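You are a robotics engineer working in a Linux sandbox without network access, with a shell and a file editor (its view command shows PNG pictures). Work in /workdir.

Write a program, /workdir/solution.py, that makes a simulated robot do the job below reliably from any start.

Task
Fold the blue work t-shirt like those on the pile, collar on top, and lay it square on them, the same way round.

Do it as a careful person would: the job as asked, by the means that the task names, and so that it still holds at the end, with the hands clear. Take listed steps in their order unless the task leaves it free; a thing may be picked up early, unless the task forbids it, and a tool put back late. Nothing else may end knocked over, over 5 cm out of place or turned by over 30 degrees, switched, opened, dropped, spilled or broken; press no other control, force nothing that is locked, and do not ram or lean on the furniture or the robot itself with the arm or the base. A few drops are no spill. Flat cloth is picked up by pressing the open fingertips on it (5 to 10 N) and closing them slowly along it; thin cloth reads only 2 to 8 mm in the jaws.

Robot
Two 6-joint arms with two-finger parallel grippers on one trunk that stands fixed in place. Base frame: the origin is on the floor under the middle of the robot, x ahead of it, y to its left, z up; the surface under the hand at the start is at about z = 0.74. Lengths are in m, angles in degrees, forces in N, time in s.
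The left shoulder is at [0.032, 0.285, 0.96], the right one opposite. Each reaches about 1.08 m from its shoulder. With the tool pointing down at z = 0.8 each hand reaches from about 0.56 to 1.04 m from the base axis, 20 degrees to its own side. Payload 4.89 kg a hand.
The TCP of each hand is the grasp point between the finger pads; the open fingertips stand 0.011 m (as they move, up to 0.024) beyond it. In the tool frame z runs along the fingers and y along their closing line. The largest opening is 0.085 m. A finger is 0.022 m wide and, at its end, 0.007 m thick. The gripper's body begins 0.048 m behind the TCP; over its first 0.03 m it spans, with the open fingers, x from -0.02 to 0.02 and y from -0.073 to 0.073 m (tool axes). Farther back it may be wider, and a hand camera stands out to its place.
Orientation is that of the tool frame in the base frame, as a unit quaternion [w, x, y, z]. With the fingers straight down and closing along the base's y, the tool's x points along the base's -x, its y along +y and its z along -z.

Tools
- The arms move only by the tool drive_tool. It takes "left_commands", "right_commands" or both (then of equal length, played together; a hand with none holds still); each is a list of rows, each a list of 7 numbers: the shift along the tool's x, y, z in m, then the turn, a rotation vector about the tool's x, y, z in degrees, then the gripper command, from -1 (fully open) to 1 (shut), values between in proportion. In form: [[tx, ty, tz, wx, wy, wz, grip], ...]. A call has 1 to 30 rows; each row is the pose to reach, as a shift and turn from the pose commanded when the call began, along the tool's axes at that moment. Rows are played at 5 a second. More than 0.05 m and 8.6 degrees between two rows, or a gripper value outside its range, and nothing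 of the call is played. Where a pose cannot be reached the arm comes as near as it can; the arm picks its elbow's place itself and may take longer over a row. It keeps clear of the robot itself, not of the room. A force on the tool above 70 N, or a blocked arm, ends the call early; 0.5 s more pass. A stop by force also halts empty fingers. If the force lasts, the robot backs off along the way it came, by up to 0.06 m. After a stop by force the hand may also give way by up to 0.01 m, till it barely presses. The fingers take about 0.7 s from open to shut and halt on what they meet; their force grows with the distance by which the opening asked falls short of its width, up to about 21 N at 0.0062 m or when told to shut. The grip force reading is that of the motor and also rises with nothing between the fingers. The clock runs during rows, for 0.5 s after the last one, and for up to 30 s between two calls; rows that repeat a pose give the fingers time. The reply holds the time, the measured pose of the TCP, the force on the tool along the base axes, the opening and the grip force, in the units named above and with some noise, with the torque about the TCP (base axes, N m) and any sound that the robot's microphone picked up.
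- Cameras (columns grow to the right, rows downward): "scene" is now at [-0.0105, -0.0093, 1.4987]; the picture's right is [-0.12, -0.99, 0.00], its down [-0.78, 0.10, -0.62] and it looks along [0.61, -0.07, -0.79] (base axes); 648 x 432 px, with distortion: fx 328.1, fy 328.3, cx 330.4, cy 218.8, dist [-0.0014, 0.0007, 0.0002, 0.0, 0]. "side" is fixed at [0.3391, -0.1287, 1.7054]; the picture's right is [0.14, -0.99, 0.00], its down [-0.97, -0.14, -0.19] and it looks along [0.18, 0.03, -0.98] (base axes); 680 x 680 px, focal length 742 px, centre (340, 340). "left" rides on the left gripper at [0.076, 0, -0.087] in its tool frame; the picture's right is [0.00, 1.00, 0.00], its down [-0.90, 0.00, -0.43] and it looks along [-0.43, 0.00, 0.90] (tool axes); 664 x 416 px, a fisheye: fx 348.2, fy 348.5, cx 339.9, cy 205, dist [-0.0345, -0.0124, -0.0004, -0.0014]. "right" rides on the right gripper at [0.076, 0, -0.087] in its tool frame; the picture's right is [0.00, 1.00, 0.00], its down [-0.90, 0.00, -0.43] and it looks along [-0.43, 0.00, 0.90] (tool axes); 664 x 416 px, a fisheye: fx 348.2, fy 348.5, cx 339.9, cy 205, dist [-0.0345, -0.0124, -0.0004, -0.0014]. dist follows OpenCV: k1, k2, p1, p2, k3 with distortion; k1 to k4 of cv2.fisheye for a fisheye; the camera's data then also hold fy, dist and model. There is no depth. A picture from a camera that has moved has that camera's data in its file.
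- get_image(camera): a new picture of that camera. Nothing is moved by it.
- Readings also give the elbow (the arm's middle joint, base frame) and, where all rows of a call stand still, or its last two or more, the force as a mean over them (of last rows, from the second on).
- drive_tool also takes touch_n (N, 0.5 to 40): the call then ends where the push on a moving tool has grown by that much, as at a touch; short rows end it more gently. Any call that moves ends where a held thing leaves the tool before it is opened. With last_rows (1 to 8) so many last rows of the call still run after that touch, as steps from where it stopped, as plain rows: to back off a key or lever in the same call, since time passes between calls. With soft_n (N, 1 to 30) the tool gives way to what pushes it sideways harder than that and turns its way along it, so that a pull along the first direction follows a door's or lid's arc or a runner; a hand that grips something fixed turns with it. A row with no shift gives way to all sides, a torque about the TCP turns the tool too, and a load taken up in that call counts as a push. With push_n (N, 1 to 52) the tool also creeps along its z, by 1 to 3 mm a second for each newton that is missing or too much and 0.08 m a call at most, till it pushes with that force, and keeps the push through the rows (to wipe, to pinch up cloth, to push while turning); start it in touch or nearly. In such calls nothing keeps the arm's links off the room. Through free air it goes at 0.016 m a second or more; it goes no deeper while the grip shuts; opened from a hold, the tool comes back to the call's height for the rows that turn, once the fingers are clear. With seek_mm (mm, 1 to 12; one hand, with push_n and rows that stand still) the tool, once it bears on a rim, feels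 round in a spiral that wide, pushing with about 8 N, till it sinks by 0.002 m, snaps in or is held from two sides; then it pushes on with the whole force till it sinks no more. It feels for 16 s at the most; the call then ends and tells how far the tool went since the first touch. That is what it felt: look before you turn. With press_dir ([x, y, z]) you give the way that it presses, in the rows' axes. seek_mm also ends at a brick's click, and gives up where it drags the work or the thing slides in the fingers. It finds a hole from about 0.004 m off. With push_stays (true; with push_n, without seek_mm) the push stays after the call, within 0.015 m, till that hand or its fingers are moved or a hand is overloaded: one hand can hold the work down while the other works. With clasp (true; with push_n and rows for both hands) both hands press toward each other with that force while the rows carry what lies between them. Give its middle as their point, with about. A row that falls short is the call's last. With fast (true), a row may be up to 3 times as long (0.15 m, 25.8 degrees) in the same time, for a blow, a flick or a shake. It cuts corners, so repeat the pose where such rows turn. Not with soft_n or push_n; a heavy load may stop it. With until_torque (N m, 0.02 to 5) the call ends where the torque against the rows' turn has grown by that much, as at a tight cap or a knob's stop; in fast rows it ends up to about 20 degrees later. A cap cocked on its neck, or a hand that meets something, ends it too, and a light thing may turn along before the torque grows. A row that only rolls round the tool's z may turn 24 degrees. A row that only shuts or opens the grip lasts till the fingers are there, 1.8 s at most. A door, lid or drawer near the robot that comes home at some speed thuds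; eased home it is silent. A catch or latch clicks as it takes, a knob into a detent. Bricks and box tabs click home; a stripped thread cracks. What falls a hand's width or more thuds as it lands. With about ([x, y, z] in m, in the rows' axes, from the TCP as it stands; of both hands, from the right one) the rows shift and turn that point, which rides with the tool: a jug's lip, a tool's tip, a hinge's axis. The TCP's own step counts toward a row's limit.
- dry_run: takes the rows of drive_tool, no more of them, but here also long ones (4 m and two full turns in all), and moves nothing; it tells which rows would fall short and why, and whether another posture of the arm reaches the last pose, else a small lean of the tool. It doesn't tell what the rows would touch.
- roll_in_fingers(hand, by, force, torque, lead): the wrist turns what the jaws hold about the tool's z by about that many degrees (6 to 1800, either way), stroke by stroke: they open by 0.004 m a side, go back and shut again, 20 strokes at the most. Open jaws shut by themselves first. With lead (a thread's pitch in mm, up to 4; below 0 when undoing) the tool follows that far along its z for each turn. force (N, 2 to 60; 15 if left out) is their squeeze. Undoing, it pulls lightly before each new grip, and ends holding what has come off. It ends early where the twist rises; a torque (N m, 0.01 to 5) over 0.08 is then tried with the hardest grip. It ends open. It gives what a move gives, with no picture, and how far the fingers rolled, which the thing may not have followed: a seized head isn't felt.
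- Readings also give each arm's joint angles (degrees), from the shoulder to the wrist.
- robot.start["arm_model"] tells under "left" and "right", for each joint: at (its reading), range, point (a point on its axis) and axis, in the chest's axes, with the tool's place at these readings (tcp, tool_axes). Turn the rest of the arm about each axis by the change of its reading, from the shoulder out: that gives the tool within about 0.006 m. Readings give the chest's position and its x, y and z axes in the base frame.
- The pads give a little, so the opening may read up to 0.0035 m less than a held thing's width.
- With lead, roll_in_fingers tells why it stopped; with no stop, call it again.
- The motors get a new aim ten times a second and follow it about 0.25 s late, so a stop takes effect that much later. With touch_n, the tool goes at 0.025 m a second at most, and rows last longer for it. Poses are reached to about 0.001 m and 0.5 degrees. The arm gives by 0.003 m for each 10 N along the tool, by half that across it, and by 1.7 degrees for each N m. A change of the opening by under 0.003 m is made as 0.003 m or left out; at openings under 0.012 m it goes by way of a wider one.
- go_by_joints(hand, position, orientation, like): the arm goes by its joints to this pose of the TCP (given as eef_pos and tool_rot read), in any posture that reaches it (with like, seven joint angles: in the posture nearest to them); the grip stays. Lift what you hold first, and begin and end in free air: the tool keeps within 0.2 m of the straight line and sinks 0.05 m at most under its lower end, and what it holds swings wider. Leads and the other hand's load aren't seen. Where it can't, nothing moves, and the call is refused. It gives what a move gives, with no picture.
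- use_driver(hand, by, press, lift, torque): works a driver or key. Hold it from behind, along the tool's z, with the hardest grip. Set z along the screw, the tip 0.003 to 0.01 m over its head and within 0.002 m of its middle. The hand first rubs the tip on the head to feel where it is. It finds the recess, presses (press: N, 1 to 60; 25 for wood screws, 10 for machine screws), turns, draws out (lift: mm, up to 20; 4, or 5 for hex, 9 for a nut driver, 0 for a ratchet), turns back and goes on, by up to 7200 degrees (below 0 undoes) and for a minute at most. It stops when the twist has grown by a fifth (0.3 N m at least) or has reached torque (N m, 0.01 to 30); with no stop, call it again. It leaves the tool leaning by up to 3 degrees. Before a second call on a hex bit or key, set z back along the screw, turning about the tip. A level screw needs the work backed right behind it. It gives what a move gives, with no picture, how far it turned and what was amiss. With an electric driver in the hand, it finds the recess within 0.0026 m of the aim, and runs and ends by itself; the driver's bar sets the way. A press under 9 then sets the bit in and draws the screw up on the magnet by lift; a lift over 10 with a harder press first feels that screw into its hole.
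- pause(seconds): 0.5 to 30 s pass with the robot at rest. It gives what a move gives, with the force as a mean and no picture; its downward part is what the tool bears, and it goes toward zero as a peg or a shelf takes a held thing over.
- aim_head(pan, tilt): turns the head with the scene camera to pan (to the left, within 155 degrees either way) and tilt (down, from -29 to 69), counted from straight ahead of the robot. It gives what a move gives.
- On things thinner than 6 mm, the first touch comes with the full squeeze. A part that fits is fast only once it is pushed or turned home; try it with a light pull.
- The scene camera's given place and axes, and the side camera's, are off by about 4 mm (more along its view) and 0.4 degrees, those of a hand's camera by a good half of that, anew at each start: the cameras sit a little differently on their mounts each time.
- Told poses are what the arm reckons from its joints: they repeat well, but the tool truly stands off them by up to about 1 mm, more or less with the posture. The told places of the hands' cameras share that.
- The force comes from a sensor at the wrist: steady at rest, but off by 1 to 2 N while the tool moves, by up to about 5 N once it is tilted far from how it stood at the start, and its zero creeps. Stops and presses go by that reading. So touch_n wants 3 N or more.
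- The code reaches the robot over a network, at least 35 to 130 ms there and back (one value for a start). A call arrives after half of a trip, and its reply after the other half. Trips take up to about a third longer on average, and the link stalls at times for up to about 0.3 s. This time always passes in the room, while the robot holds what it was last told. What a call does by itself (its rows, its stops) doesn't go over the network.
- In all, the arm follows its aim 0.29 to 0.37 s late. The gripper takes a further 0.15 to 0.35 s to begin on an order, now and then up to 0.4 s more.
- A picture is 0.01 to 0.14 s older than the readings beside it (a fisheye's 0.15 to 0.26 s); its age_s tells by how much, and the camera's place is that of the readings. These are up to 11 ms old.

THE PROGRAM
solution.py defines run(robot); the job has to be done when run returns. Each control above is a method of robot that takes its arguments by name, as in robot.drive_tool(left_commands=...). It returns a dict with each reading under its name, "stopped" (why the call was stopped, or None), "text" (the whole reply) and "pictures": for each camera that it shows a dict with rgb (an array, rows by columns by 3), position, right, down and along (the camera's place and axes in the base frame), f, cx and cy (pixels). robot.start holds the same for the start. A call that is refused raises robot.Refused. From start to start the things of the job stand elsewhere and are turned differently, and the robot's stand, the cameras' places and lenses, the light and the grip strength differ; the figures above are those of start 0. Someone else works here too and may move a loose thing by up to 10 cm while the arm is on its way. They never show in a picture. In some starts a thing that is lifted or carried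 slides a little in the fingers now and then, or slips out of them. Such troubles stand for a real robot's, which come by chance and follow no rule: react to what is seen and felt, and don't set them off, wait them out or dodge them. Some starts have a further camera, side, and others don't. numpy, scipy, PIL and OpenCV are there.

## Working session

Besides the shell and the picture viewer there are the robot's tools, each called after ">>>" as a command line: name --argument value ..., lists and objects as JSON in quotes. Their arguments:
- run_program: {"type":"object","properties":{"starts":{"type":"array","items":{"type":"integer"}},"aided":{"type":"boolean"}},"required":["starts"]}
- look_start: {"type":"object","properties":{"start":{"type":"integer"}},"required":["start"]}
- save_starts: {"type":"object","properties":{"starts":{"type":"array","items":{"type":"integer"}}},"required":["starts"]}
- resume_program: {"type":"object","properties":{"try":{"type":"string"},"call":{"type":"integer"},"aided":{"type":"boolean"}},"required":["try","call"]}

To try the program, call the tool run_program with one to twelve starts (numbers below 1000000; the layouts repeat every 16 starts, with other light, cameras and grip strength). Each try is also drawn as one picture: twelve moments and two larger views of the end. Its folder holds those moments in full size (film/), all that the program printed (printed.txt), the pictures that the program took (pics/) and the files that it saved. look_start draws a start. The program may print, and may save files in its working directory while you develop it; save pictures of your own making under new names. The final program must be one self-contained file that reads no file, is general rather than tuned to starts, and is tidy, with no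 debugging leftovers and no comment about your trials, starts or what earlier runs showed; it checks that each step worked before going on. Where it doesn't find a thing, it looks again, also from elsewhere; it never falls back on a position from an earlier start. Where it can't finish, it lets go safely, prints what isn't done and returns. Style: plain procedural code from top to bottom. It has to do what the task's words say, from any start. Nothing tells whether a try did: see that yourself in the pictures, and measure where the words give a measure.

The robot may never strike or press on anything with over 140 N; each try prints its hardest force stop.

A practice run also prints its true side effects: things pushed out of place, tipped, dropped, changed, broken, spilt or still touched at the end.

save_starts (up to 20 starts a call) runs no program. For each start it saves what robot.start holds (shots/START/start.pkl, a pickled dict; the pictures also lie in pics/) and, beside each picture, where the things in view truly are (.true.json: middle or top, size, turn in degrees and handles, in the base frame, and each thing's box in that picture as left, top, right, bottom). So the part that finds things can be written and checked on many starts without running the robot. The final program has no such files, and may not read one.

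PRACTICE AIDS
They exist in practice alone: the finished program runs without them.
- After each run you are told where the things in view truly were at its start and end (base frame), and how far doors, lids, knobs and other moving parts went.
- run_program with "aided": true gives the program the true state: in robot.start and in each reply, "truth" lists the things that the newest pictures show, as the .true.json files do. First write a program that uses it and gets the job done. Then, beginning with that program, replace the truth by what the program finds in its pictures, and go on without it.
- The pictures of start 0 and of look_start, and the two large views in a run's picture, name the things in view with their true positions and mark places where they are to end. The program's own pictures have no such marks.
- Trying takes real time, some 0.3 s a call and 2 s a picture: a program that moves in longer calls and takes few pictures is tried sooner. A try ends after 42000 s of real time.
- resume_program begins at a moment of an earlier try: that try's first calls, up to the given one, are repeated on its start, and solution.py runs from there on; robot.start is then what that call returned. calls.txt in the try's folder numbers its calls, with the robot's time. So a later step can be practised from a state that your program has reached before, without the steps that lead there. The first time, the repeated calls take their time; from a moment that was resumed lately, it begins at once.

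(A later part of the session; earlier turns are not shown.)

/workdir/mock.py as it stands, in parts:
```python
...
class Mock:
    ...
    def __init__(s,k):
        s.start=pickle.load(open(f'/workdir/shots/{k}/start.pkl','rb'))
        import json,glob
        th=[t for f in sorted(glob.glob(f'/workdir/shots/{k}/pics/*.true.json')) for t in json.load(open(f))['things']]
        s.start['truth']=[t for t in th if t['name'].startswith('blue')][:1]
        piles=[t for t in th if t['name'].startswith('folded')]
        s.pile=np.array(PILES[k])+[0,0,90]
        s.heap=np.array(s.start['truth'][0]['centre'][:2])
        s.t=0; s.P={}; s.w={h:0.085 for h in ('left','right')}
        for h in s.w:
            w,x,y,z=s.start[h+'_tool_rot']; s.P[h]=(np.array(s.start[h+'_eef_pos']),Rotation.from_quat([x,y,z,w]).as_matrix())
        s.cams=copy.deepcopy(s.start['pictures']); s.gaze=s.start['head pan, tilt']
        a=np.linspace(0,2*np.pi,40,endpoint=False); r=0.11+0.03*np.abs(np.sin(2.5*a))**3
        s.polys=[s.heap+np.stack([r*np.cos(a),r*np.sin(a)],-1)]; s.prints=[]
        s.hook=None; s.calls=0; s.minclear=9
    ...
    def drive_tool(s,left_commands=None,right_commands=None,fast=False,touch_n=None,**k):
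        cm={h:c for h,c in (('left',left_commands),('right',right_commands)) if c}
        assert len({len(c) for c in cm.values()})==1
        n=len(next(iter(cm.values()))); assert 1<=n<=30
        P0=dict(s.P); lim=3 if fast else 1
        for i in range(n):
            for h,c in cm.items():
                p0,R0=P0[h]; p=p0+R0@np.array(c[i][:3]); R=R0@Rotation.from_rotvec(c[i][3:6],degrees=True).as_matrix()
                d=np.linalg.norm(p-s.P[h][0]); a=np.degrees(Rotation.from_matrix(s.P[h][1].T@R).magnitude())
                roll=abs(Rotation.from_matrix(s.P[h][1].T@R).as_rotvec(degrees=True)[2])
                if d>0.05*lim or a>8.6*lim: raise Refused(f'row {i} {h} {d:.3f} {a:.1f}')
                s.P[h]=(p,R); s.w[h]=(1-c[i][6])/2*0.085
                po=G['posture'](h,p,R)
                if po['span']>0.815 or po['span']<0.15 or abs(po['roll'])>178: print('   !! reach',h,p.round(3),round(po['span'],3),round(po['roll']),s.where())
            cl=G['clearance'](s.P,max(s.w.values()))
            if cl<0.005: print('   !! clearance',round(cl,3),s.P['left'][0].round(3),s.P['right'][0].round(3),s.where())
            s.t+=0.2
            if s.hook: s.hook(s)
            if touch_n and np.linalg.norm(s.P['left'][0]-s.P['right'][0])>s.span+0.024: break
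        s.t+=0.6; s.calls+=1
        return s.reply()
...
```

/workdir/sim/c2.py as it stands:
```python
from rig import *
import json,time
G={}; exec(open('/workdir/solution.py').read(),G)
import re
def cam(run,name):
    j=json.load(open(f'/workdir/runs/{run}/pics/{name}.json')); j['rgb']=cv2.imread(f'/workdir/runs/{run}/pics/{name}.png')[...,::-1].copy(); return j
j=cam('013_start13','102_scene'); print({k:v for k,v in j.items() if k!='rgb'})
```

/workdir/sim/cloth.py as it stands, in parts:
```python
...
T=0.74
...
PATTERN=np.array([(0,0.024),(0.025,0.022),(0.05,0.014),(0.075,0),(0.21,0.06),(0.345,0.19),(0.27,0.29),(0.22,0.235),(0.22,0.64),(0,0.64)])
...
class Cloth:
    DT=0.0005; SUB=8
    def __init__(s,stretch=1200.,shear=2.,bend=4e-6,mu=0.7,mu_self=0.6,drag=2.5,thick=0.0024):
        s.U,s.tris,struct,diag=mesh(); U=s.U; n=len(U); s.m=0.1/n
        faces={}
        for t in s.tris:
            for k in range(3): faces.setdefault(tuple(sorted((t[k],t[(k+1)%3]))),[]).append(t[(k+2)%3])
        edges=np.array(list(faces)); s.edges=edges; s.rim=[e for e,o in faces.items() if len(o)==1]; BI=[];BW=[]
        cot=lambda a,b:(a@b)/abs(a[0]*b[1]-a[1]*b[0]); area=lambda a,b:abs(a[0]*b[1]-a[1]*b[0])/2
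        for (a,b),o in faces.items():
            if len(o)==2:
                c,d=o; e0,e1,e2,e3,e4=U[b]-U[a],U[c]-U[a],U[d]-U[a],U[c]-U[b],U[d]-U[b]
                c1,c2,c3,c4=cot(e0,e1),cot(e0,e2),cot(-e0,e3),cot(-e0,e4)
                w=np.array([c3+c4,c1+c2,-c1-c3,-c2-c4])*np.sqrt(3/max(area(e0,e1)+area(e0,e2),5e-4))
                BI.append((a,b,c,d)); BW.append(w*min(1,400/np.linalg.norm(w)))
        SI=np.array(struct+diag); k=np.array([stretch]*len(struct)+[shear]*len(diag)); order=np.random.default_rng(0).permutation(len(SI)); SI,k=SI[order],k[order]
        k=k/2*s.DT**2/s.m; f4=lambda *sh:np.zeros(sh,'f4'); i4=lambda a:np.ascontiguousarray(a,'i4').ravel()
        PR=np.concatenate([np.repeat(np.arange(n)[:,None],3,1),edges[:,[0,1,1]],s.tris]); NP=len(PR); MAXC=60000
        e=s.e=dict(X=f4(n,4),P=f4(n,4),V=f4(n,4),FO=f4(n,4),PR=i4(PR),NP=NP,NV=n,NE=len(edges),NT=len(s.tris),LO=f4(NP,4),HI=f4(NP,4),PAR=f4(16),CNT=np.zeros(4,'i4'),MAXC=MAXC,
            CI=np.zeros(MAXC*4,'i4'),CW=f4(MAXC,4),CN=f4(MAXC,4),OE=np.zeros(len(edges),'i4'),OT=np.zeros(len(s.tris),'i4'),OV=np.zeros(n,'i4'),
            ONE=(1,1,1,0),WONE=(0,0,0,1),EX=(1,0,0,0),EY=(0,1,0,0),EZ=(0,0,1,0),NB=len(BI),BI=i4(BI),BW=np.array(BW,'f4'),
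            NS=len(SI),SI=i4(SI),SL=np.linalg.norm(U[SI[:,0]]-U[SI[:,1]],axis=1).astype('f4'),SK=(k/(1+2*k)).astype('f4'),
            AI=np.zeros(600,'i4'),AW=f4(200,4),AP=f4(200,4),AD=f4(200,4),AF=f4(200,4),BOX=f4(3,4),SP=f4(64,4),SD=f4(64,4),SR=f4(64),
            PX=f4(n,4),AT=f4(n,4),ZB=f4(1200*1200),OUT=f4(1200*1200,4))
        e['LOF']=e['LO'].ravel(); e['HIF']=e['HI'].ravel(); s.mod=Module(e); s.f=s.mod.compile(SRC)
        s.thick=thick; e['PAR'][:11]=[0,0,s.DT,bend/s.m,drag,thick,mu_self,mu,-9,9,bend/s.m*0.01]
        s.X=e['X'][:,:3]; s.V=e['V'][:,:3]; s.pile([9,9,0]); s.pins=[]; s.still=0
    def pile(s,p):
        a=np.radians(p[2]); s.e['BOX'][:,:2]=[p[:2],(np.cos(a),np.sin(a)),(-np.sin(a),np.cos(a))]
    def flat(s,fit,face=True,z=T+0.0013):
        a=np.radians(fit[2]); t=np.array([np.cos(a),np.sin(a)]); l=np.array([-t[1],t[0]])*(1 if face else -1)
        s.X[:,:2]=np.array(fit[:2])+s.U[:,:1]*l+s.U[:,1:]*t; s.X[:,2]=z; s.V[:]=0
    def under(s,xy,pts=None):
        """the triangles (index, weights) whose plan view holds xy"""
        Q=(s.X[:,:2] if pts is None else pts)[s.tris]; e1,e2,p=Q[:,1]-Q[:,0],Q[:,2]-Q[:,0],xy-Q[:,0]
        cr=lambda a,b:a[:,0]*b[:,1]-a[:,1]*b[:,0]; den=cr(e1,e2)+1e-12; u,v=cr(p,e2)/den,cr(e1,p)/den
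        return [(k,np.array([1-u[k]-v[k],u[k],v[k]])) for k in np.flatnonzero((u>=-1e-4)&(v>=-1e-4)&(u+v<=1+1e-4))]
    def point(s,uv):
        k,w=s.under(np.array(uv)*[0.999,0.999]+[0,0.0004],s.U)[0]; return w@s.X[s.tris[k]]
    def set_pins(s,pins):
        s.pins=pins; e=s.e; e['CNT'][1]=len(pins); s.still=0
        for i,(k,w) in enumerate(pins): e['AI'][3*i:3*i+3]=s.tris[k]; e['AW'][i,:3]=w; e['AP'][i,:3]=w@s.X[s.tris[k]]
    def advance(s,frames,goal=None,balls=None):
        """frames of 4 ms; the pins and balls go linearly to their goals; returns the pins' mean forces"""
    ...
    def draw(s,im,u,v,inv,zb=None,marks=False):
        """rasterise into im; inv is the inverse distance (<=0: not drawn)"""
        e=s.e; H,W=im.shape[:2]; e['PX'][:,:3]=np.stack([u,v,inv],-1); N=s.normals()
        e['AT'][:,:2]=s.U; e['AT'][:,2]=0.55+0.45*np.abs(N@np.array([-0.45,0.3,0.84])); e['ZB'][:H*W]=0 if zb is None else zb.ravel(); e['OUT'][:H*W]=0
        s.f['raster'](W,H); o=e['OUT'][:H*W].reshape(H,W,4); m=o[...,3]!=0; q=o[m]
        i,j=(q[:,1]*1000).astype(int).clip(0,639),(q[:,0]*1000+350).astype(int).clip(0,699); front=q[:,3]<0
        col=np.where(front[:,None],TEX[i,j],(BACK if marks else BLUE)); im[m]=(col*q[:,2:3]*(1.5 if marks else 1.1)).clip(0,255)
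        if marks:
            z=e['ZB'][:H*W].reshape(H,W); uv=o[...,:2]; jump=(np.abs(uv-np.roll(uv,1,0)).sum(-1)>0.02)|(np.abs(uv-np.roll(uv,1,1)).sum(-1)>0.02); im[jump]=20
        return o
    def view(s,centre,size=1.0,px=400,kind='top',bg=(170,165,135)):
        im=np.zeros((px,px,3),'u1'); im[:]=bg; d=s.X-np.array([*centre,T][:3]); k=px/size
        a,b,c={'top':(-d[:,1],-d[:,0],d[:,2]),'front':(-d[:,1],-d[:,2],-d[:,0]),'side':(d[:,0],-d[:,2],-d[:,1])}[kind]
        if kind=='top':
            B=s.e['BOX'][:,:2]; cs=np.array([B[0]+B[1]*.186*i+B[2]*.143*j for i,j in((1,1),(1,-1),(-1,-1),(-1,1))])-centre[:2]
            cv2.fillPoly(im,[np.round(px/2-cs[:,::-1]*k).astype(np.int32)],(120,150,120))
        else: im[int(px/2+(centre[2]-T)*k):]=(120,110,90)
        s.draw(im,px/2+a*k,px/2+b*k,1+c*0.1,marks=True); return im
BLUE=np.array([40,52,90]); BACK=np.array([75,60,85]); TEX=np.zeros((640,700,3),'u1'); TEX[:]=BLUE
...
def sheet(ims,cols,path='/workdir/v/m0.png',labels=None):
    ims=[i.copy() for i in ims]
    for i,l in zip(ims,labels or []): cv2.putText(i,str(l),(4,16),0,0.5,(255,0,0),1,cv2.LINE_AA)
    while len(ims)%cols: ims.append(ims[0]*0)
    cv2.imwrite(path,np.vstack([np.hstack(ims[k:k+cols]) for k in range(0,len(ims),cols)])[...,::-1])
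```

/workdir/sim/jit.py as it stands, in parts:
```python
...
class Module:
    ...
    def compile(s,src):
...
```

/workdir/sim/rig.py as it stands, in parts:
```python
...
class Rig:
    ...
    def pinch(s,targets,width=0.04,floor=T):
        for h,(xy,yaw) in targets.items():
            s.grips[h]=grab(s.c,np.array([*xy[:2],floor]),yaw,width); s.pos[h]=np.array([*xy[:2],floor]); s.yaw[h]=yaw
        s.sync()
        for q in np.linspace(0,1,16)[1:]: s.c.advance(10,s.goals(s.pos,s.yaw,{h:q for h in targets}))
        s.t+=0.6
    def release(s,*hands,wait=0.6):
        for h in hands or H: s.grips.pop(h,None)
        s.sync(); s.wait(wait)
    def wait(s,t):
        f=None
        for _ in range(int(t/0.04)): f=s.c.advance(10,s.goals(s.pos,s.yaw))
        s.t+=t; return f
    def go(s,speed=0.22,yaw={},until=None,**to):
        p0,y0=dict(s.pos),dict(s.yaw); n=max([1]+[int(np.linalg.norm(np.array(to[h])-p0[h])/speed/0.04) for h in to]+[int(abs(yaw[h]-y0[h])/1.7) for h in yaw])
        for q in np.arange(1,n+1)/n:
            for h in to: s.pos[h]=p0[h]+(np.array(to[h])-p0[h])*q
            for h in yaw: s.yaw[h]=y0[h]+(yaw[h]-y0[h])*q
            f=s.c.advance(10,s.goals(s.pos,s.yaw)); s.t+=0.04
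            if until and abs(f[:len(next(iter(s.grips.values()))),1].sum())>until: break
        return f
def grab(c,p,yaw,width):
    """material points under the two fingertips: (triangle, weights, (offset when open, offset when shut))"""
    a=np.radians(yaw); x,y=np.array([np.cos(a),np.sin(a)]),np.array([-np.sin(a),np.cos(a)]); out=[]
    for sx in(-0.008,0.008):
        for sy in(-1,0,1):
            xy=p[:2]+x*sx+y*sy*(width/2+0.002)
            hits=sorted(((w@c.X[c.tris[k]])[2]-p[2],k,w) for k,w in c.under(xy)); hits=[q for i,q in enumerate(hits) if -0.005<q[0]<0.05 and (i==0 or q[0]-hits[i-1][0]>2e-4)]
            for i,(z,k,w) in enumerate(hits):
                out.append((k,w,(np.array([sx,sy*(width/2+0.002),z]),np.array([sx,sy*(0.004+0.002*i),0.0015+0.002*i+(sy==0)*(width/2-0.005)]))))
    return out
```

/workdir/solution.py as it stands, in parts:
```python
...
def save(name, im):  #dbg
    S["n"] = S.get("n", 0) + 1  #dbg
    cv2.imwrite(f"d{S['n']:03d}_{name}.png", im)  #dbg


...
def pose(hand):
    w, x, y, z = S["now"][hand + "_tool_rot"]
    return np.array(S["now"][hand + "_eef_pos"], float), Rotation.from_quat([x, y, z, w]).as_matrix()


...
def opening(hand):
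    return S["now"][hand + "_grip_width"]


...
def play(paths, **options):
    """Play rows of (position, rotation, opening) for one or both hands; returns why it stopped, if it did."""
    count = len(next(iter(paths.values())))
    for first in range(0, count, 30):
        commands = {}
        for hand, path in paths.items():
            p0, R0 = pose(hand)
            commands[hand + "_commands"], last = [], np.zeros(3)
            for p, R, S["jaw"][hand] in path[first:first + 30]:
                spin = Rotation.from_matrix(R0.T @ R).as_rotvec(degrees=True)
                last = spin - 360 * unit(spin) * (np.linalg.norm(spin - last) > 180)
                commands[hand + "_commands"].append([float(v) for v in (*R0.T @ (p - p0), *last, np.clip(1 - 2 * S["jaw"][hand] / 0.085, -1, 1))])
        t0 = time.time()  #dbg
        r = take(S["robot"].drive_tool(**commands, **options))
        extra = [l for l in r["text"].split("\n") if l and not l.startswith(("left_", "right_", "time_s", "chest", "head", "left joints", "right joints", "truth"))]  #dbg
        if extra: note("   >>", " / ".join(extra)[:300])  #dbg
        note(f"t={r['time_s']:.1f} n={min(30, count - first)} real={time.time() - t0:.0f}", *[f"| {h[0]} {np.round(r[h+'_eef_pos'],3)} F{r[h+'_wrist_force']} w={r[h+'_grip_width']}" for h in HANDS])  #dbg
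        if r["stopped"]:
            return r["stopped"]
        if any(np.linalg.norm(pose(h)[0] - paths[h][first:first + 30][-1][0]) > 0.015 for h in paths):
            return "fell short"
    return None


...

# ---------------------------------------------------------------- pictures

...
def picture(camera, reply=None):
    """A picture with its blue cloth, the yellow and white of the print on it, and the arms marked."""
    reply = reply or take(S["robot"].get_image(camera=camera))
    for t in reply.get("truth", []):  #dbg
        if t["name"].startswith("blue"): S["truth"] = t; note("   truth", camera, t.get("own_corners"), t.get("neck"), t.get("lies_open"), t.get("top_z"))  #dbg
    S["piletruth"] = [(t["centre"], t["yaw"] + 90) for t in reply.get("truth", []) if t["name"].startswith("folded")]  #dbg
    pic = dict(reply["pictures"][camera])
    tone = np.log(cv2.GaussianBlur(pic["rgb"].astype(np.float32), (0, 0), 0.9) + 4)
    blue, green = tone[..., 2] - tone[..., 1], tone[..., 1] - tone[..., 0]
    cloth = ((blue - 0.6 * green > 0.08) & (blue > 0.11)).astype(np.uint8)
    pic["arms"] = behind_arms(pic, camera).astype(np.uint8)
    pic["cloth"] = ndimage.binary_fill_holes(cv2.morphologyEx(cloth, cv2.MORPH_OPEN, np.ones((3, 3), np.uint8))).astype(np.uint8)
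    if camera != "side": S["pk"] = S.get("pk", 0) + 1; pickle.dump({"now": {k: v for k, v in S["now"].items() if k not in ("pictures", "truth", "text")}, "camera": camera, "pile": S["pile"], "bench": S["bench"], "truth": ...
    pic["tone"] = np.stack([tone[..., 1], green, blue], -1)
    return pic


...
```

```bash
cd /workdir/sim && cat >> c2.py <<'EOF'
def shot(c,j):
    im=np.zeros_like(j['rgb']); im[:]=(170,165,135); u,v,ok=G['project'](j,c.X); c.draw(im,u,v,1/np.linalg.norm(c.X-j['position'],axis=1),marks=True); return im
j=cam('013_start13','083_scene'); crop=lambda im:im[100:340,130:530]
ims=[crop(j['rgb'])];lab=['']
for par in [dict(stretch=a,shear=b,bend=c) for a in (1200,) for b in (0.3,1,3,10) for c in (1e-6,4e-6,1.5e-5,5e-5)]+[dict(stretch=5000,shear=b,bend=4e-6) for b in (1,3,10)]:
    r=Rig(**par); c=r.c; c.flat([0.6,0.35,-90]); t0=time.time()
    r.pinch({'left':(c.point((-0.19,0.07)),-66),'right':(c.point((-0.205,0.62)),45)})
    L,R=r.pos['left'],r.pos['right']; span=np.linalg.norm(L-R); y=0.14
    r.go(left=[0.52,y+span/2,1.372],right=[0.52,y-span/2,1.372],speed=0.35); r.wait(0.5)
    r.go(left=[0.52,y+0.42,1.372],right=[0.52,y-0.42,1.372],speed=0.03,until=2.3); s3=r.pos['left'][1]*2-2*y
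    r.go(left=r.pos['left']-[0,0.01,0],right=r.pos['right']+[0,0.01,0]); f=r.wait(2)
    print(par,round(span,3),'2.3N at',round(s3,3),'depth',1.396-c.X[:,2].min(),f[:len(r.grips['left'])].sum(0),r.t/(time.time()-t0))
    ims.append(crop(shot(c,j))); lab.append(list(par.values()))
sheet(ims,5,labels=lab)
EOF
python3 c2.py
```

```text
{'position': [0.0026, 0.0104, 1.5236], 'right': [0.1168, -0.9932, 0.0], 'down': [-0.5662, -0.0666, -0.8216], 'along': [0.816, 0.0959, -0.5701], 'f': 267.8, 'cx': 330.4, 'cy': 218.8, 'fy': 268.0, 'dist': [-0.0014, 0.0007, 0.0002, 0.0, 0], 'model': 'radial', 'age_s': 0.056}
{'stretch': 1200, 'shear': 0.3, 'bend': 1e-06} 0.55 2.3N at 0.554 depth 0.5925609 [ 0.02458549 -1.3633304  -0.5604508 ] 5.661394419685217
{'stretch': 1200, 'shear': 0.3, 'bend': 4e-06} 0.55 2.3N at 0.554 depth 0.5917975 [ 0.02371395 -1.3625054  -0.5618601 ] 5.871203861702652
{'stretch': 1200, 'shear': 0.3, 'bend': 1.5e-05} 0.55 2.3N at 0.554 depth 0.5898607 [ 0.02369082 -1.3482924  -0.5584121 ] 5.920804905829065
{'stretch': 1200, 'shear': 0.3, 'bend': 5e-05} 0.55 2.3N at 0.557 depth 0.5854054 [ 0.02606261 -1.4366821  -0.5567558 ] 5.965368529986333
{'stretch': 1200, 'shear': 1, 'bend': 1e-06} 0.55 2.3N at 0.557 depth 0.5803862 [ 0.01898587 -1.353199   -0.54839444] 5.88911112586208
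{'stretch': 1200, 'shear': 1, 'bend': 4e-06} 0.55 2.3N at 0.557 depth 0.5801845 [ 0.02008927 -1.3536177  -0.55188584] 5.8522879051069685
{'stretch': 1200, 'shear': 1, 'bend': 1.5e-05} 0.55 2.3N at 0.557 depth 0.57949275 [ 0.01957655 -1.3401493  -0.5516274 ] 5.871642686648141
{'stretch': 1200, 'shear': 1, 'bend': 5e-05} 0.55 2.3N at 0.557 depth 0.57762396 [ 0.02042484 -1.335474   -0.5537758 ] 5.909311516192776
{'stretch': 1200, 'shear': 3, 'bend': 1e-06} 0.55 2.3N at 0.557 depth 0.56793463 [ 0.00821555 -1.2233888  -0.55539966] 5.896862404317329
{'stretch': 1200, 'shear': 3, 'bend': 4e-06} 0.55 2.3N at 0.557 depth 0.56825584 [ 0.00699413 -1.1955009  -0.5532484 ] 5.825230188585441
{'stretch': 1200, 'shear': 3, 'bend': 1.5e-05} 0.55 2.3N at 0.559 depth 0.5671249 [ 0.01032782 -1.3078238  -0.5510905 ] 5.877248408856304
{'stretch': 1200, 'shear': 3, 'bend': 5e-05} 0.55 2.3N at 0.559 depth 0.5665331 [ 0.01350629 -1.3311222  -0.556061  ] 6.009207691035406
{'stretch': 1200, 'shear': 10, 'bend': 1e-06} 0.55 2.3N at 0.557 depth 0.55402 [ 0.00178671 -1.1312566  -0.5530369 ] 5.875604917921986
{'stretch': 1200, 'shear': 10, 'bend': 4e-06} 0.55 2.3N at 0.557 depth 0.5540379 [ 0.00138366 -1.127671   -0.5518961 ] 5.96040424773085
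{'stretch': 1200, 'shear': 10, 'bend': 1.5e-05} 0.55 2.3N at 0.557 depth 0.5540909 [ 1.1177063e-03 -1.1415696e+00 -5.5272317e-01] 6.042170052322802
{'stretch': 1200, 'shear': 10, 'bend': 5e-05} 0.55 2.3N at 0.557 depth 0.5540101 [ 0.00354648 -1.1518432  -0.5548835 ] 6.112703426719202
{'stretch': 5000, 'shear': 1, 'bend': 4e-06} 0.55 2.3N at 0.552 depth 0.56739587 [ 0.01906323 -1.7064896  -0.5470514 ] 5.842630012085442
{'stretch': 5000, 'shear': 3, 'bend': 4e-06} 0.55 2.3N at 0.552 depth 0.5671353 [ 0.00448227 -1.4998415  -0.552125  ] 5.930654219187852
{'stretch': 5000, 'shear': 10, 'bend': 4e-06} 0.55 2.3N at 0.552 depth 0.5535291 [-0.00313973 -1.3823014  -0.5522466 ] 6.065997498508024
```

View /workdir/v/m0.png

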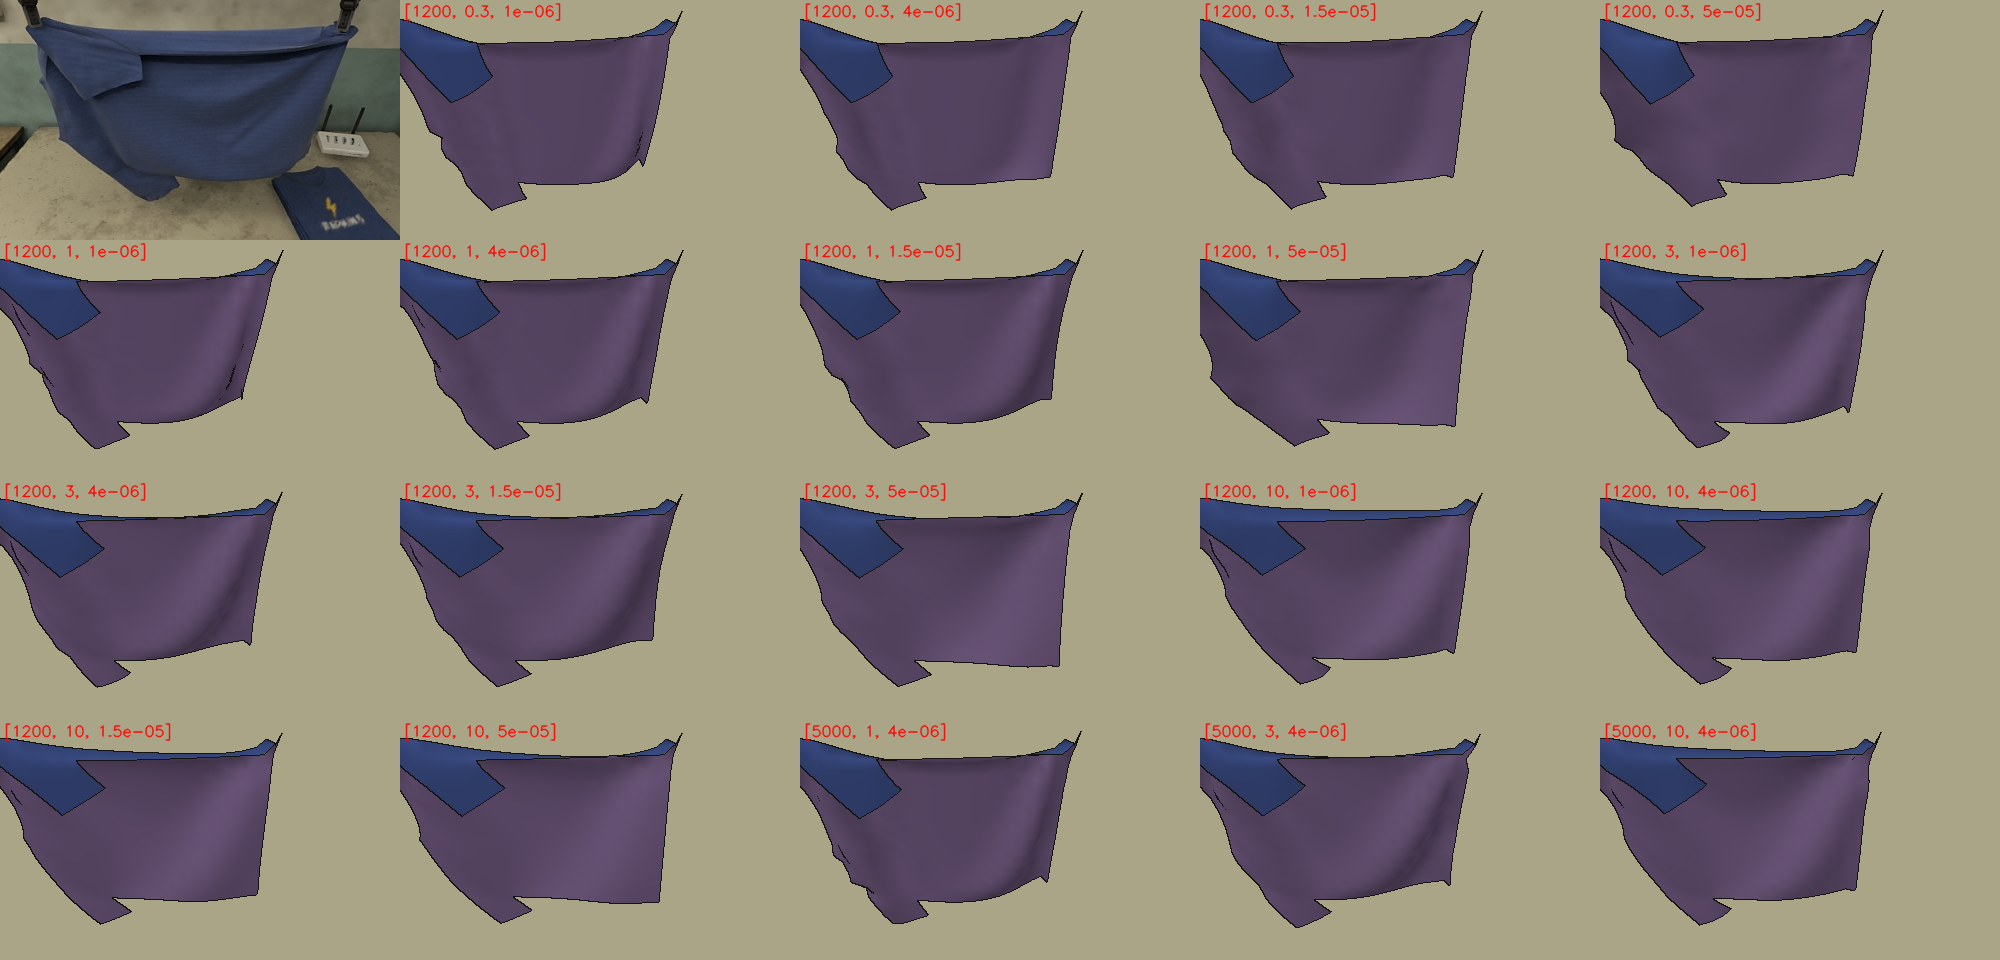

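```bash
cd /workdir/sim && python3 - <<'EOF'
s=open('rig.py').read()
s=s[:s.index('def grab(')]+'''def grab(c,p,yaw,width):
    """the vertices between the two fingertips: (triangle, weights, (offset when open, offset when shut))"""
    a=np.radians(yaw); x,y=np.array([np.cos(a),np.sin(a)]),np.array([-np.sin(a),np.cos(a)]); out=[]
    if not any(-0.008<(w@c.X[c.tris[k]])[2]-p[2]<0.04 for sy in(-0.4,0,0.4) for sx in(-0.006,0.006) for k,w in c.under(p[:2]+x*sx+y*sy*width)): return out
    d=c.X-p; u,v,z=d[:,:2]@x,d[:,:2]@y,d[:,2]; far=np.maximum(np.abs(u)/0.017,np.abs(v)/(width/2+0.006))+9*((z>0.045)|(z<-0.008))
    for i in np.flatnonzero(far<=max(1,np.sort(far)[1] if np.sort(far)[1]<1.5 else far.min())):
        k,j=np.argwhere(c.tris==i)[0]; zz=max(z[i],0.0012)
        out.append((k,np.eye(3)[j],(np.array([u[i],v[i],z[i]]),np.array([u[i],np.clip(v[i]*0.2,-0.005,0.005)+np.sign(v[i])*(max(abs(v[i])-width/2,0)+min(zz,0.006)*0.7),zz+max(0,width/2-abs(v[i]))*0.85]))))
    return out
'''
open('rig.py','w').write(s)
s=open('cloth.py').read().replace('stretch=1200.,shear=2.','stretch=500.,shear=60.').replace("0.55+0.45*np.abs(N@np.array([-0.45,0.3,0.84]))","0.5+0.5*np.abs(N@np.array([-0.5,0.35,0.79]))**1.5*1.35")
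open('cloth.py','w').write(s)
EOF
cat > bot.py <<'EOF'
"""Stand-in robot with my own cloth; runs solution.py closed loop."""
import pickle, sys, os, copy, time, json, glob, inspect, numpy as np, cv2
sys.path.insert(0,'/workdir/sim')
from scipy.spatial.transform import Rotation, Slerp
from rig import *
PILES={0:(0.542,-0.512,-89),1:(0.465,-0.241,-71),2:(0.532,-0.461,-87),3:(0.775,-0.39,-92),4:(0.81,-0.41,-75),5:(0.538,-0.479,-95),6:(0.538,-0.295,-103),7:(0.562,-0.878,-107),8:(0.42,-0.468,-83),9:(0.607,-0.564,-104),10:(0.64,-0.262,-100),11:(0.626,-0.464,-73),12:(0.745,-0.48,-82),13:(0.592,-0.432,-77),14:(0.727,-0.581,-73),15:(0.574,-0.375,-77)}
HEAPS=[(0.54,-0.075),(0.53,0.131),(0.553,0.116),(0.806,0.199),(0.699,0.151),(0.486,0.077),(0.563,0.177),(0.563,-0.425),(0.531,0.072),(0.567,-0.054),(0.629,0.141),(0.591,0.018),(0.705,0.064),(0.548,-0.001),(0.704,-0.127),(0.524,0.122)]
BENCH=[(.26,.74),(.20,.93),(.25,.84),(.55,.94),(.50,.89),(.21,.78),(.26,.8),(.31,.40),(.21,.80),(.36,.74),(.30,.94),(.31,.83),(.40,.79),(.25,.80),(.40,.69),(.25,.8)]
class Refused(Exception): pass
def load(path='/workdir/solution.py'):
    G={}; exec(compile(open(path).read(),'<solution>','exec'),G); return G
def params(seed):
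    g=np.random.default_rng(seed+1000); lu=lambda a,b:float(np.exp(g.uniform(np.log(a),np.log(b))))
    return dict(stretch=lu(400,700),shear=lu(10,120),bend=lu(3e-6,2e-5),mu=g.uniform(0.5,0.9),mu_self=g.uniform(0.4,0.9),drag=g.uniform(1.5,3.5))
def heap(seed):
    f=f'/tmp/heap{seed}.npy'
    if not os.path.exists(f):
        g=np.random.default_rng(seed); r=Rig(bend=2e-5,mu_self=0.9); c=r.c; c.flat([0,0,g.uniform(0,360)],g.random()<0.5)
        r.pinch({'left':(c.point((g.uniform(-.2,.2),g.uniform(0.08,0.6))),0)}); r.go(left=[0,0,1.5],speed=0.5); r.wait(1)
        r.go(left=[*g.uniform(-.06,.06,2),0.82],speed=0.5); r.release(wait=2); np.save(f,c.X-[*(c.X.min(0)+c.X.max(0))[:2]/2,0])
    return np.load(f)
class Bot:
    Refused=Refused
    def __init__(s,G,seed,**par):
        s.G=G; s.seed=seed; k=s.k=seed%16; s.rng=np.random.default_rng(seed); s.par={**params(seed),**par}; s.c=c=Cloth(**s.par)
        s.start=pickle.load(open(f'/workdir/shots/{k}/start.pkl','rb')); s.pile=np.array(PILES[k])+[0,0,90]; s.home=s.pile.copy(); c.pile(s.pile)
        s.bench={'front':BENCH[k][0],'back':BENCH[k][0]+0.79,'left':BENCH[k][1],'right':s.pile[1]-0.47}; c.e['PAR'][8:10]=BENCH[k]
        c.X[:]=heap(seed)+[*HEAPS[k],0]; c.advance(200)
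        s.t=0; s.P={}; s.w={h:0.085 for h in H}; s.grips={}; s.w0={}; s.F={h:np.zeros(3) for h in H}; s.calls=0; s.film=[]; s.warn=[]
        for h in H:
            w,x,y,z=s.start[h+'_tool_rot']; s.P[h]=(np.array(s.start[h+'_eef_pos']),Rotation.from_quat([x,y,z,w]).as_matrix())
        s.aim=dict(s.P); s.want=dict(s.w); s.slip=0
        s.cams=copy.deepcopy(s.start['pictures']); s.gaze=s.start['head pan, tilt']; s.err={n:(s.rng.normal(0,0.002,3)*q,Rotation.from_rotvec(s.rng.normal(0,0.25,3)*q,degrees=True).as_matrix()) for n,q in(('scene',1),('side',1),('left',.55),('right',.55))}
        s.restart()
    def restart(s): s.start={**s.start,**s.reply({n:s.get_image(n)['pictures'][n] for n in('scene','left','right')})}
    def truth(s):
        p=lambda *uv:s.c.point(uv).round(3).tolist()
        return [{'name':'blue','centre':[*HEAPS[s.k],0.78],'own_corners':[p(-.22,.64),p(.22,.64),p(-.345,.19),p(.345,.19)],'neck':p(0,.025),'top_z':round(float(s.c.X[:,2].max()),3)},{'name':'folded','centre':s.pile[:2].tolist(),'yaw':s.pile[2]-90}]
    def reply(s,pics={},stopped=None):
        r={'stopped':stopped,'time_s':s.t,'text':'','pictures':pics,'truth':s.truth() if pics else []}
        for h,(p,R) in s.P.items():
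            x,y,z,w=Rotation.from_matrix(R).as_quat()
            r.update({h+'_eef_pos':p.copy(),h+'_tool_rot':[w,x,y,z],h+'_grip_width':round(max(s.w[h],0.004 if s.grips.get(h) else 0),4),h+'_wrist_force':s.F[h].round(1).tolist()})
        return r
    def tip(s,h): p,R=s.P[h]; return p+R[:,2]*s.G['fingertip'](s.w[h])
    def floor(s,xy):
        a=np.radians(s.pile[2]); d=xy[:2]-s.pile[:2]
        return 0.779 if abs(d@[np.cos(a),np.sin(a)])<0.186 and abs(d@[-np.sin(a),np.cos(a)])<0.143 else T
    def sync(s): s.c.set_pins([(k,w) for h in s.grips for k,w,*_ in s.grips[h]])
    def tick(s):
        for h in H:
            (p,R),(pa,Ra)=s.P[h],s.aim[h]; q=0.33; old=s.tip(h)
            if np.abs(pa-p).max()+np.abs(Ra-R).max()>1e-6:
                s.P[h]=(p+(pa-p)*q,R@Rotation.from_rotvec(Rotation.from_matrix(R.T@Ra).as_rotvec()*q).as_matrix())
            dw=np.clip(s.want[h]-s.w[h],-0.004,0.004); tip=s.tip(h); R=s.P[h][1]; fl=s.floor(tip); low=tip[2]-0.011*abs(R[2,0])-fl
            if dw<-1e-4 and h not in s.grips and low<0.005 and s.want[h]<s.w[h]-0.003:
                yaw=s.G['yaw_of'](R); a=np.radians(yaw); Y=R.T@np.array([[np.cos(a),-np.sin(a),0],[np.sin(a),np.cos(a),0],[0,0,1]]); base=np.array([*tip[:2],fl])
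                s.grips[h]=[(k,w,Y@l[0]+R.T@(base-tip),Y@l[1]+R.T@(base-tip)) for k,w,l in grab(s.c,base,yaw,s.w[h])]; s.w0[h]=s.w[h]; s.sync()
            if h in s.grips and dw>1e-4 and s.w[h]>0.008 and (low>0.003 or s.w[h]>=s.w0[h]-0.002 or s.want[h]-s.w[h]<0.0045): del s.grips[h]; s.sync()
            if s.grips.get(h) and tip[2]>T+0.1 and s.rng.random()<s.slip*0.04: s.grips[h]=[]; s.sync(); s.warn.append(f'slip {h} {s.t:.0f}')
            s.w[h]+=dw; tip=s.tip(h)
            if tip[2]<0.765:
                a=np.radians(s.pile[2]); ax,ay=np.array([np.cos(a),np.sin(a)]),np.array([-np.sin(a),np.cos(a)])
                f=np.array([tip[:2]+R[:2,1]*g*(s.w[h]/2+0.004) for g in(-1,1)])-s.pile[:2]; u,v=f@ax,f@ay; pen=0.154-np.abs(v)
                if (np.abs(u)<0.186).all() and pen.max()>0:
                    if pen.max()>0.03: s.warn.append(f'{h} hit the pile {s.t:.0f}')
                    else:
                        sg=-np.sign(v[0]); shift=ay*sg*pen.max(); turn=np.degrees((pen[1]-pen[0])*sg/(u[1]-u[0]+1e-9))*(abs(u[1]-u[0])>0.05)*0.3*(pen.min()>-0.01)
                        on=s.c.X[:,2]>0.777; on&=np.linalg.norm(s.c.X[:,:2]-s.pile[:2],axis=1)<0.28
                        if on.mean()>0.8: b=np.radians(turn); s.c.X[:,:2]=(s.c.X[:,:2]-s.pile[:2])@np.array([[np.cos(b),np.sin(b)],[-np.sin(b),np.cos(b)]])+s.pile[:2]+shift
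                        s.pile=s.pile+[*shift,turn]; s.c.pile(s.pile)
        goal=[]
        for h in s.grips:
            q=np.clip(1-s.w[h]/s.w0[h],0,1); tip=s.tip(h); goal+=[tip+s.P[h][1]@(a+(b-a)*q) for _,_,a,b in s.grips[h]]
        goal=np.array(goal).reshape(-1,3)
        if len(goal): goal[:,2]=np.maximum(goal[:,2],[s.floor(g)+0.0013 for g in goal])
        f=s.c.advance(10,goal); i=0; s.F={h:np.zeros(3) for h in H}
        for h in s.grips: s.F[h]=f[i:i+len(s.grips[h])].sum(0).astype(float); i+=len(s.grips[h])
        s.t+=0.04
    def idle(s,t):
        for _ in range(int(round(t/0.04))): s.tick()
    def drive_tool(s,left_commands=None,right_commands=None,fast=False,touch_n=None,**k):
        cm={h:c for h,c in (('left',left_commands),('right',right_commands)) if c}; G=s.G
        assert len({len(c) for c in cm.values()})==1
        n=len(next(iter(cm.values()))); assert 1<=n<=30
        P0=dict(s.aim); lim=3 if fast else 1; F0=dict(s.F); why=None; s.idle(0.12)
        for i in range(n):
            legs={}; dur=0.2
            for h,c in cm.items():
                p0,R0=P0[h]; p=p0+R0@np.array(c[i][:3]); R=R0@Rotation.from_rotvec(c[i][3:6],degrees=True).as_matrix()
                spin=Rotation.from_matrix(s.aim[h][1].T@R).as_rotvec(); d=np.linalg.norm(p-s.aim[h][0]); a=np.degrees(np.linalg.norm(spin))
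                if d>0.05*lim+1e-3 or a>8.6*lim+0.2: raise Refused(f'row {i} {h} {d:.3f} {a:.1f}')
                legs[h]=(*s.aim[h],p,spin); s.want[h]=(1-c[i][6])/2*0.085; po=G['posture'](h,p,R)
                if touch_n: dur=max(dur,d/0.025)
                if d<0.012 and abs(s.want[h]-s.w[h])>0.004: dur=max(dur,0.2+abs(s.want[h]-s.w[h])/0.1)
                if po['span']>0.817 or po['span']<0.15 or abs(po['roll'])>178: s.warn.append(f"reach {h} {p.round(3)} {po['span']:.3f} {po['roll']:.0f} {s.where()}")
            m=int(round(dur/0.04))
            for q in np.arange(1,m+1)/m:
                for h,(p0,R0,p,spin) in legs.items(): s.aim[h]=(p0+(p-p0)*q,R0@Rotation.from_rotvec(spin*q).as_matrix())
                s.tick()
                if touch_n and any(-(s.F[h]-F0[h])@G['unit'](l[2]-l[0])>touch_n*0.7 for h,l in legs.items()): why='touch'; break
            cl=G['gap'](*(G['beads'](G['limbs'](h,*s.aim[h],s.w[h])) for h in H))
            if cl<0.003: s.warn.append(f'clearance {cl:.3f} {s.aim["left"][0].round(2)} {s.aim["right"][0].round(2)} {s.where()}')
            if why: break
        s.idle(0.6); s.calls+=1
        for h in H: s.P[h]=s.aim[h]
        return s.reply(stopped=why)
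    def where(s): return '>'.join(f.function for f in inspect.stack(0)[::-1] if f.filename=='<solution>')
    def aim_head(s,pan,tilt): s.gaze=(pan,tilt); s.idle(1.2); return s.reply()
    def pause(s,seconds): s.idle(seconds); return s.reply()
    def get_image(s,camera):
        G=s.G; told=dict(s.cams[camera])
        if camera=='scene':
            pan,tilt=np.radians(s.gaze); al=np.array([np.cos(pan)*np.cos(tilt),np.sin(pan)*np.cos(tilt),-np.sin(tilt)]); ri=np.array([np.sin(pan),-np.cos(pan),0])
            told.update(along=al,right=ri,down=np.cross(al,ri))
        elif camera in s.P:
            p,R=s.P[camera]; told.update(position=p+R@[0.076,0,-0.087],right=R@[0,1,0],down=R@[-0.903,0,-0.43],along=R@[-0.43,0,0.903])
        c=dict(told); dp,dR=s.err[camera]; c['position']=np.array(c['position'])+dp
        for a in('right','down','along'): c[a]=dR@c[a]
        Hh,W=c['rgb'].shape[:2]
        if ('rays',camera) not in s.cams: s.cams['rays',camera]=G['rays']({**c,'right':[1,0,0],'down':[0,1,0],'along':[0,0,1]},*np.meshgrid(np.arange(W,dtype=float),np.arange(Hh,dtype=float))).astype('f4')
        d=s.cams['rays',camera]@np.array([c['right'],c['down'],c['along']],'f4'); o=c['position']; dz=np.minimum(d[...,2],-1e-3)
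        hit=lambda z:(o[0]+(z-o[2])/dz*d[...,0],o[1]+(z-o[2])/dz*d[...,1])
        im=np.zeros((Hh,W,3),'u1'); im[:]=(90,90,85); x,y=hit(T); b=s.bench; on=(x>b['front'])&(x<b['back'])&(y<b['left'])&(y>b['right'])
        im[on]=(150,145,115); zb=np.where(on,dz/(T-0.002-o[2]),0).astype('f4'); a=np.radians(s.pile[2])
        for z in (0.745,0.76,0.775):
            x,y=hit(z); x=x-s.pile[0]; y=y-s.pile[1]; u,v=x*np.cos(a)+y*np.sin(a),y*np.cos(a)-x*np.sin(a)
            m=(u>-0.186)&(np.abs(v)<0.143); m[m]=u[m]<0.186-np.interp(np.abs(v[m]),*PATTERN[:6].T)
            im[m]=TEX[((0.186-u[m])*1000).astype(int),(350-v[m]*1000).astype(int)] if z>0.77 else BLUE; zb[m]=dz[m]/(z-o[2])
        u,v,_=G['project'](c,s.c.X); rel=s.c.X-o; s.c.draw(im,u,v,np.where(rel@c['along']>0.25*np.linalg.norm(rel,axis=1),1/np.linalg.norm(rel,axis=1),0),zb)
        told['rgb']=im; s.idle(0.2)
        return s.reply({camera:told})
    def snap(s,label,centre=None,size=1.0,px=330,kind='top'):
        s.film.append((s.c.view((s.c.X.min(0)+s.c.X.max(0))[:2 if kind=='top' else 3]/2 if centre is None else np.array(centre),size,px,kind),f'{s.seed} {label} {s.t:.0f}'))
def hook(G,name,before=None,after=None):
    f=G[name]
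    def g(*a,**k):
        if before: before(*a)
        r=f(*a,**k)
        if after: after(r,*a)
        return r
    G[name]=g
def batch(fn,seeds,cols=6,path='/workdir/v/m0.png'):
    import multiprocessing as mp
    cv2.setNumThreads(1)
    with mp.get_context('fork').Pool(2) as pool: out=pool.map(fn,seeds,1)
    ims=[];lab=[]
    for film,text in out:
        print(text); film=film[:cols] if cols>0 else film
        if cols>0 and film: film=film+[(film[0][0]*0,'')]*(cols-len(film))
        ims+=[f[0] for f in film]; lab+=[f[1] for f in film]
    if ims: sheet(ims,abs(cols),path,lab)
    return out
EOF
cat > r1.py <<'EOF'
from bot import *
def one(seed):
    os.makedirs(f'/tmp/s{seed}',exist_ok=True); os.chdir(f'/tmp/s{seed}'); os.system('rm -f *')
    G=load(); b=Bot(G,seed); t0=time.time()
    hook(G,'next_grip',before=lambda *a:b.snap('lay')); hook(G,'inspect_side',after=lambda *a:b.snap('side'))
    hook(G,'inspect_strip',before=lambda *a:b.snap('strip')); hook(G,'lay_on_pile',after=lambda *a:b.snap('pile'))
    G['run'](b); return b.film[-6:],f'{seed} t={b.t:.0f} real={time.time()-t0:.0f} {b.warn[:2]}'
batch(one,[0,1,2,5,6,8])
EOF
export OMP_NUM_THREADS=1 OPENBLAS_NUM_THREADS=1; time python3 r1.py
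```

```text
the shirt could not be spread out
the shirt could not be spread out
the shirt, the pile and the bench were not all found
the shirt, the pile and the bench were not all found
the shirt could not be spread out
the shirt could not be spread outmultiprocessing.pool.RemoteTraceback: 
"""
Traceback (most recent call last):
Trouble: the shirt, the pile and the bench were not all found

During handling of the above exception, another exception occurred:

Traceback (most recent call last):
  File "/workdir/sim/r1.py", line 7, in one
    G['run'](b); return b.film[-6:],f'{seed} t={b.t:.0f} real={time.time()-t0:.0f} {b.warn[:2]}'
    ~~~~~~~~^^^
KeyError: 'shirt'
"""

The above exception was the direct cause of the following exception:

Traceback (most recent call last):
  File "/workdir/sim/r1.py", line 8, in <module>
    batch(one,[0,1,2,5,6,8])
    ~~~~~^^^^^^^^^^^^^^^^^^^
  File "/workdir/sim/bot.py", line 146, in batch
    with mp.get_context('fork').Pool(2) as pool: out=pool.map(fn,seeds,1)
                                                     ~~~~~~~~^^^^^^^^^^^^
KeyError: 'shirt'

real	0m35.657s
user	0m57.581s
sys	0m0.691s
```

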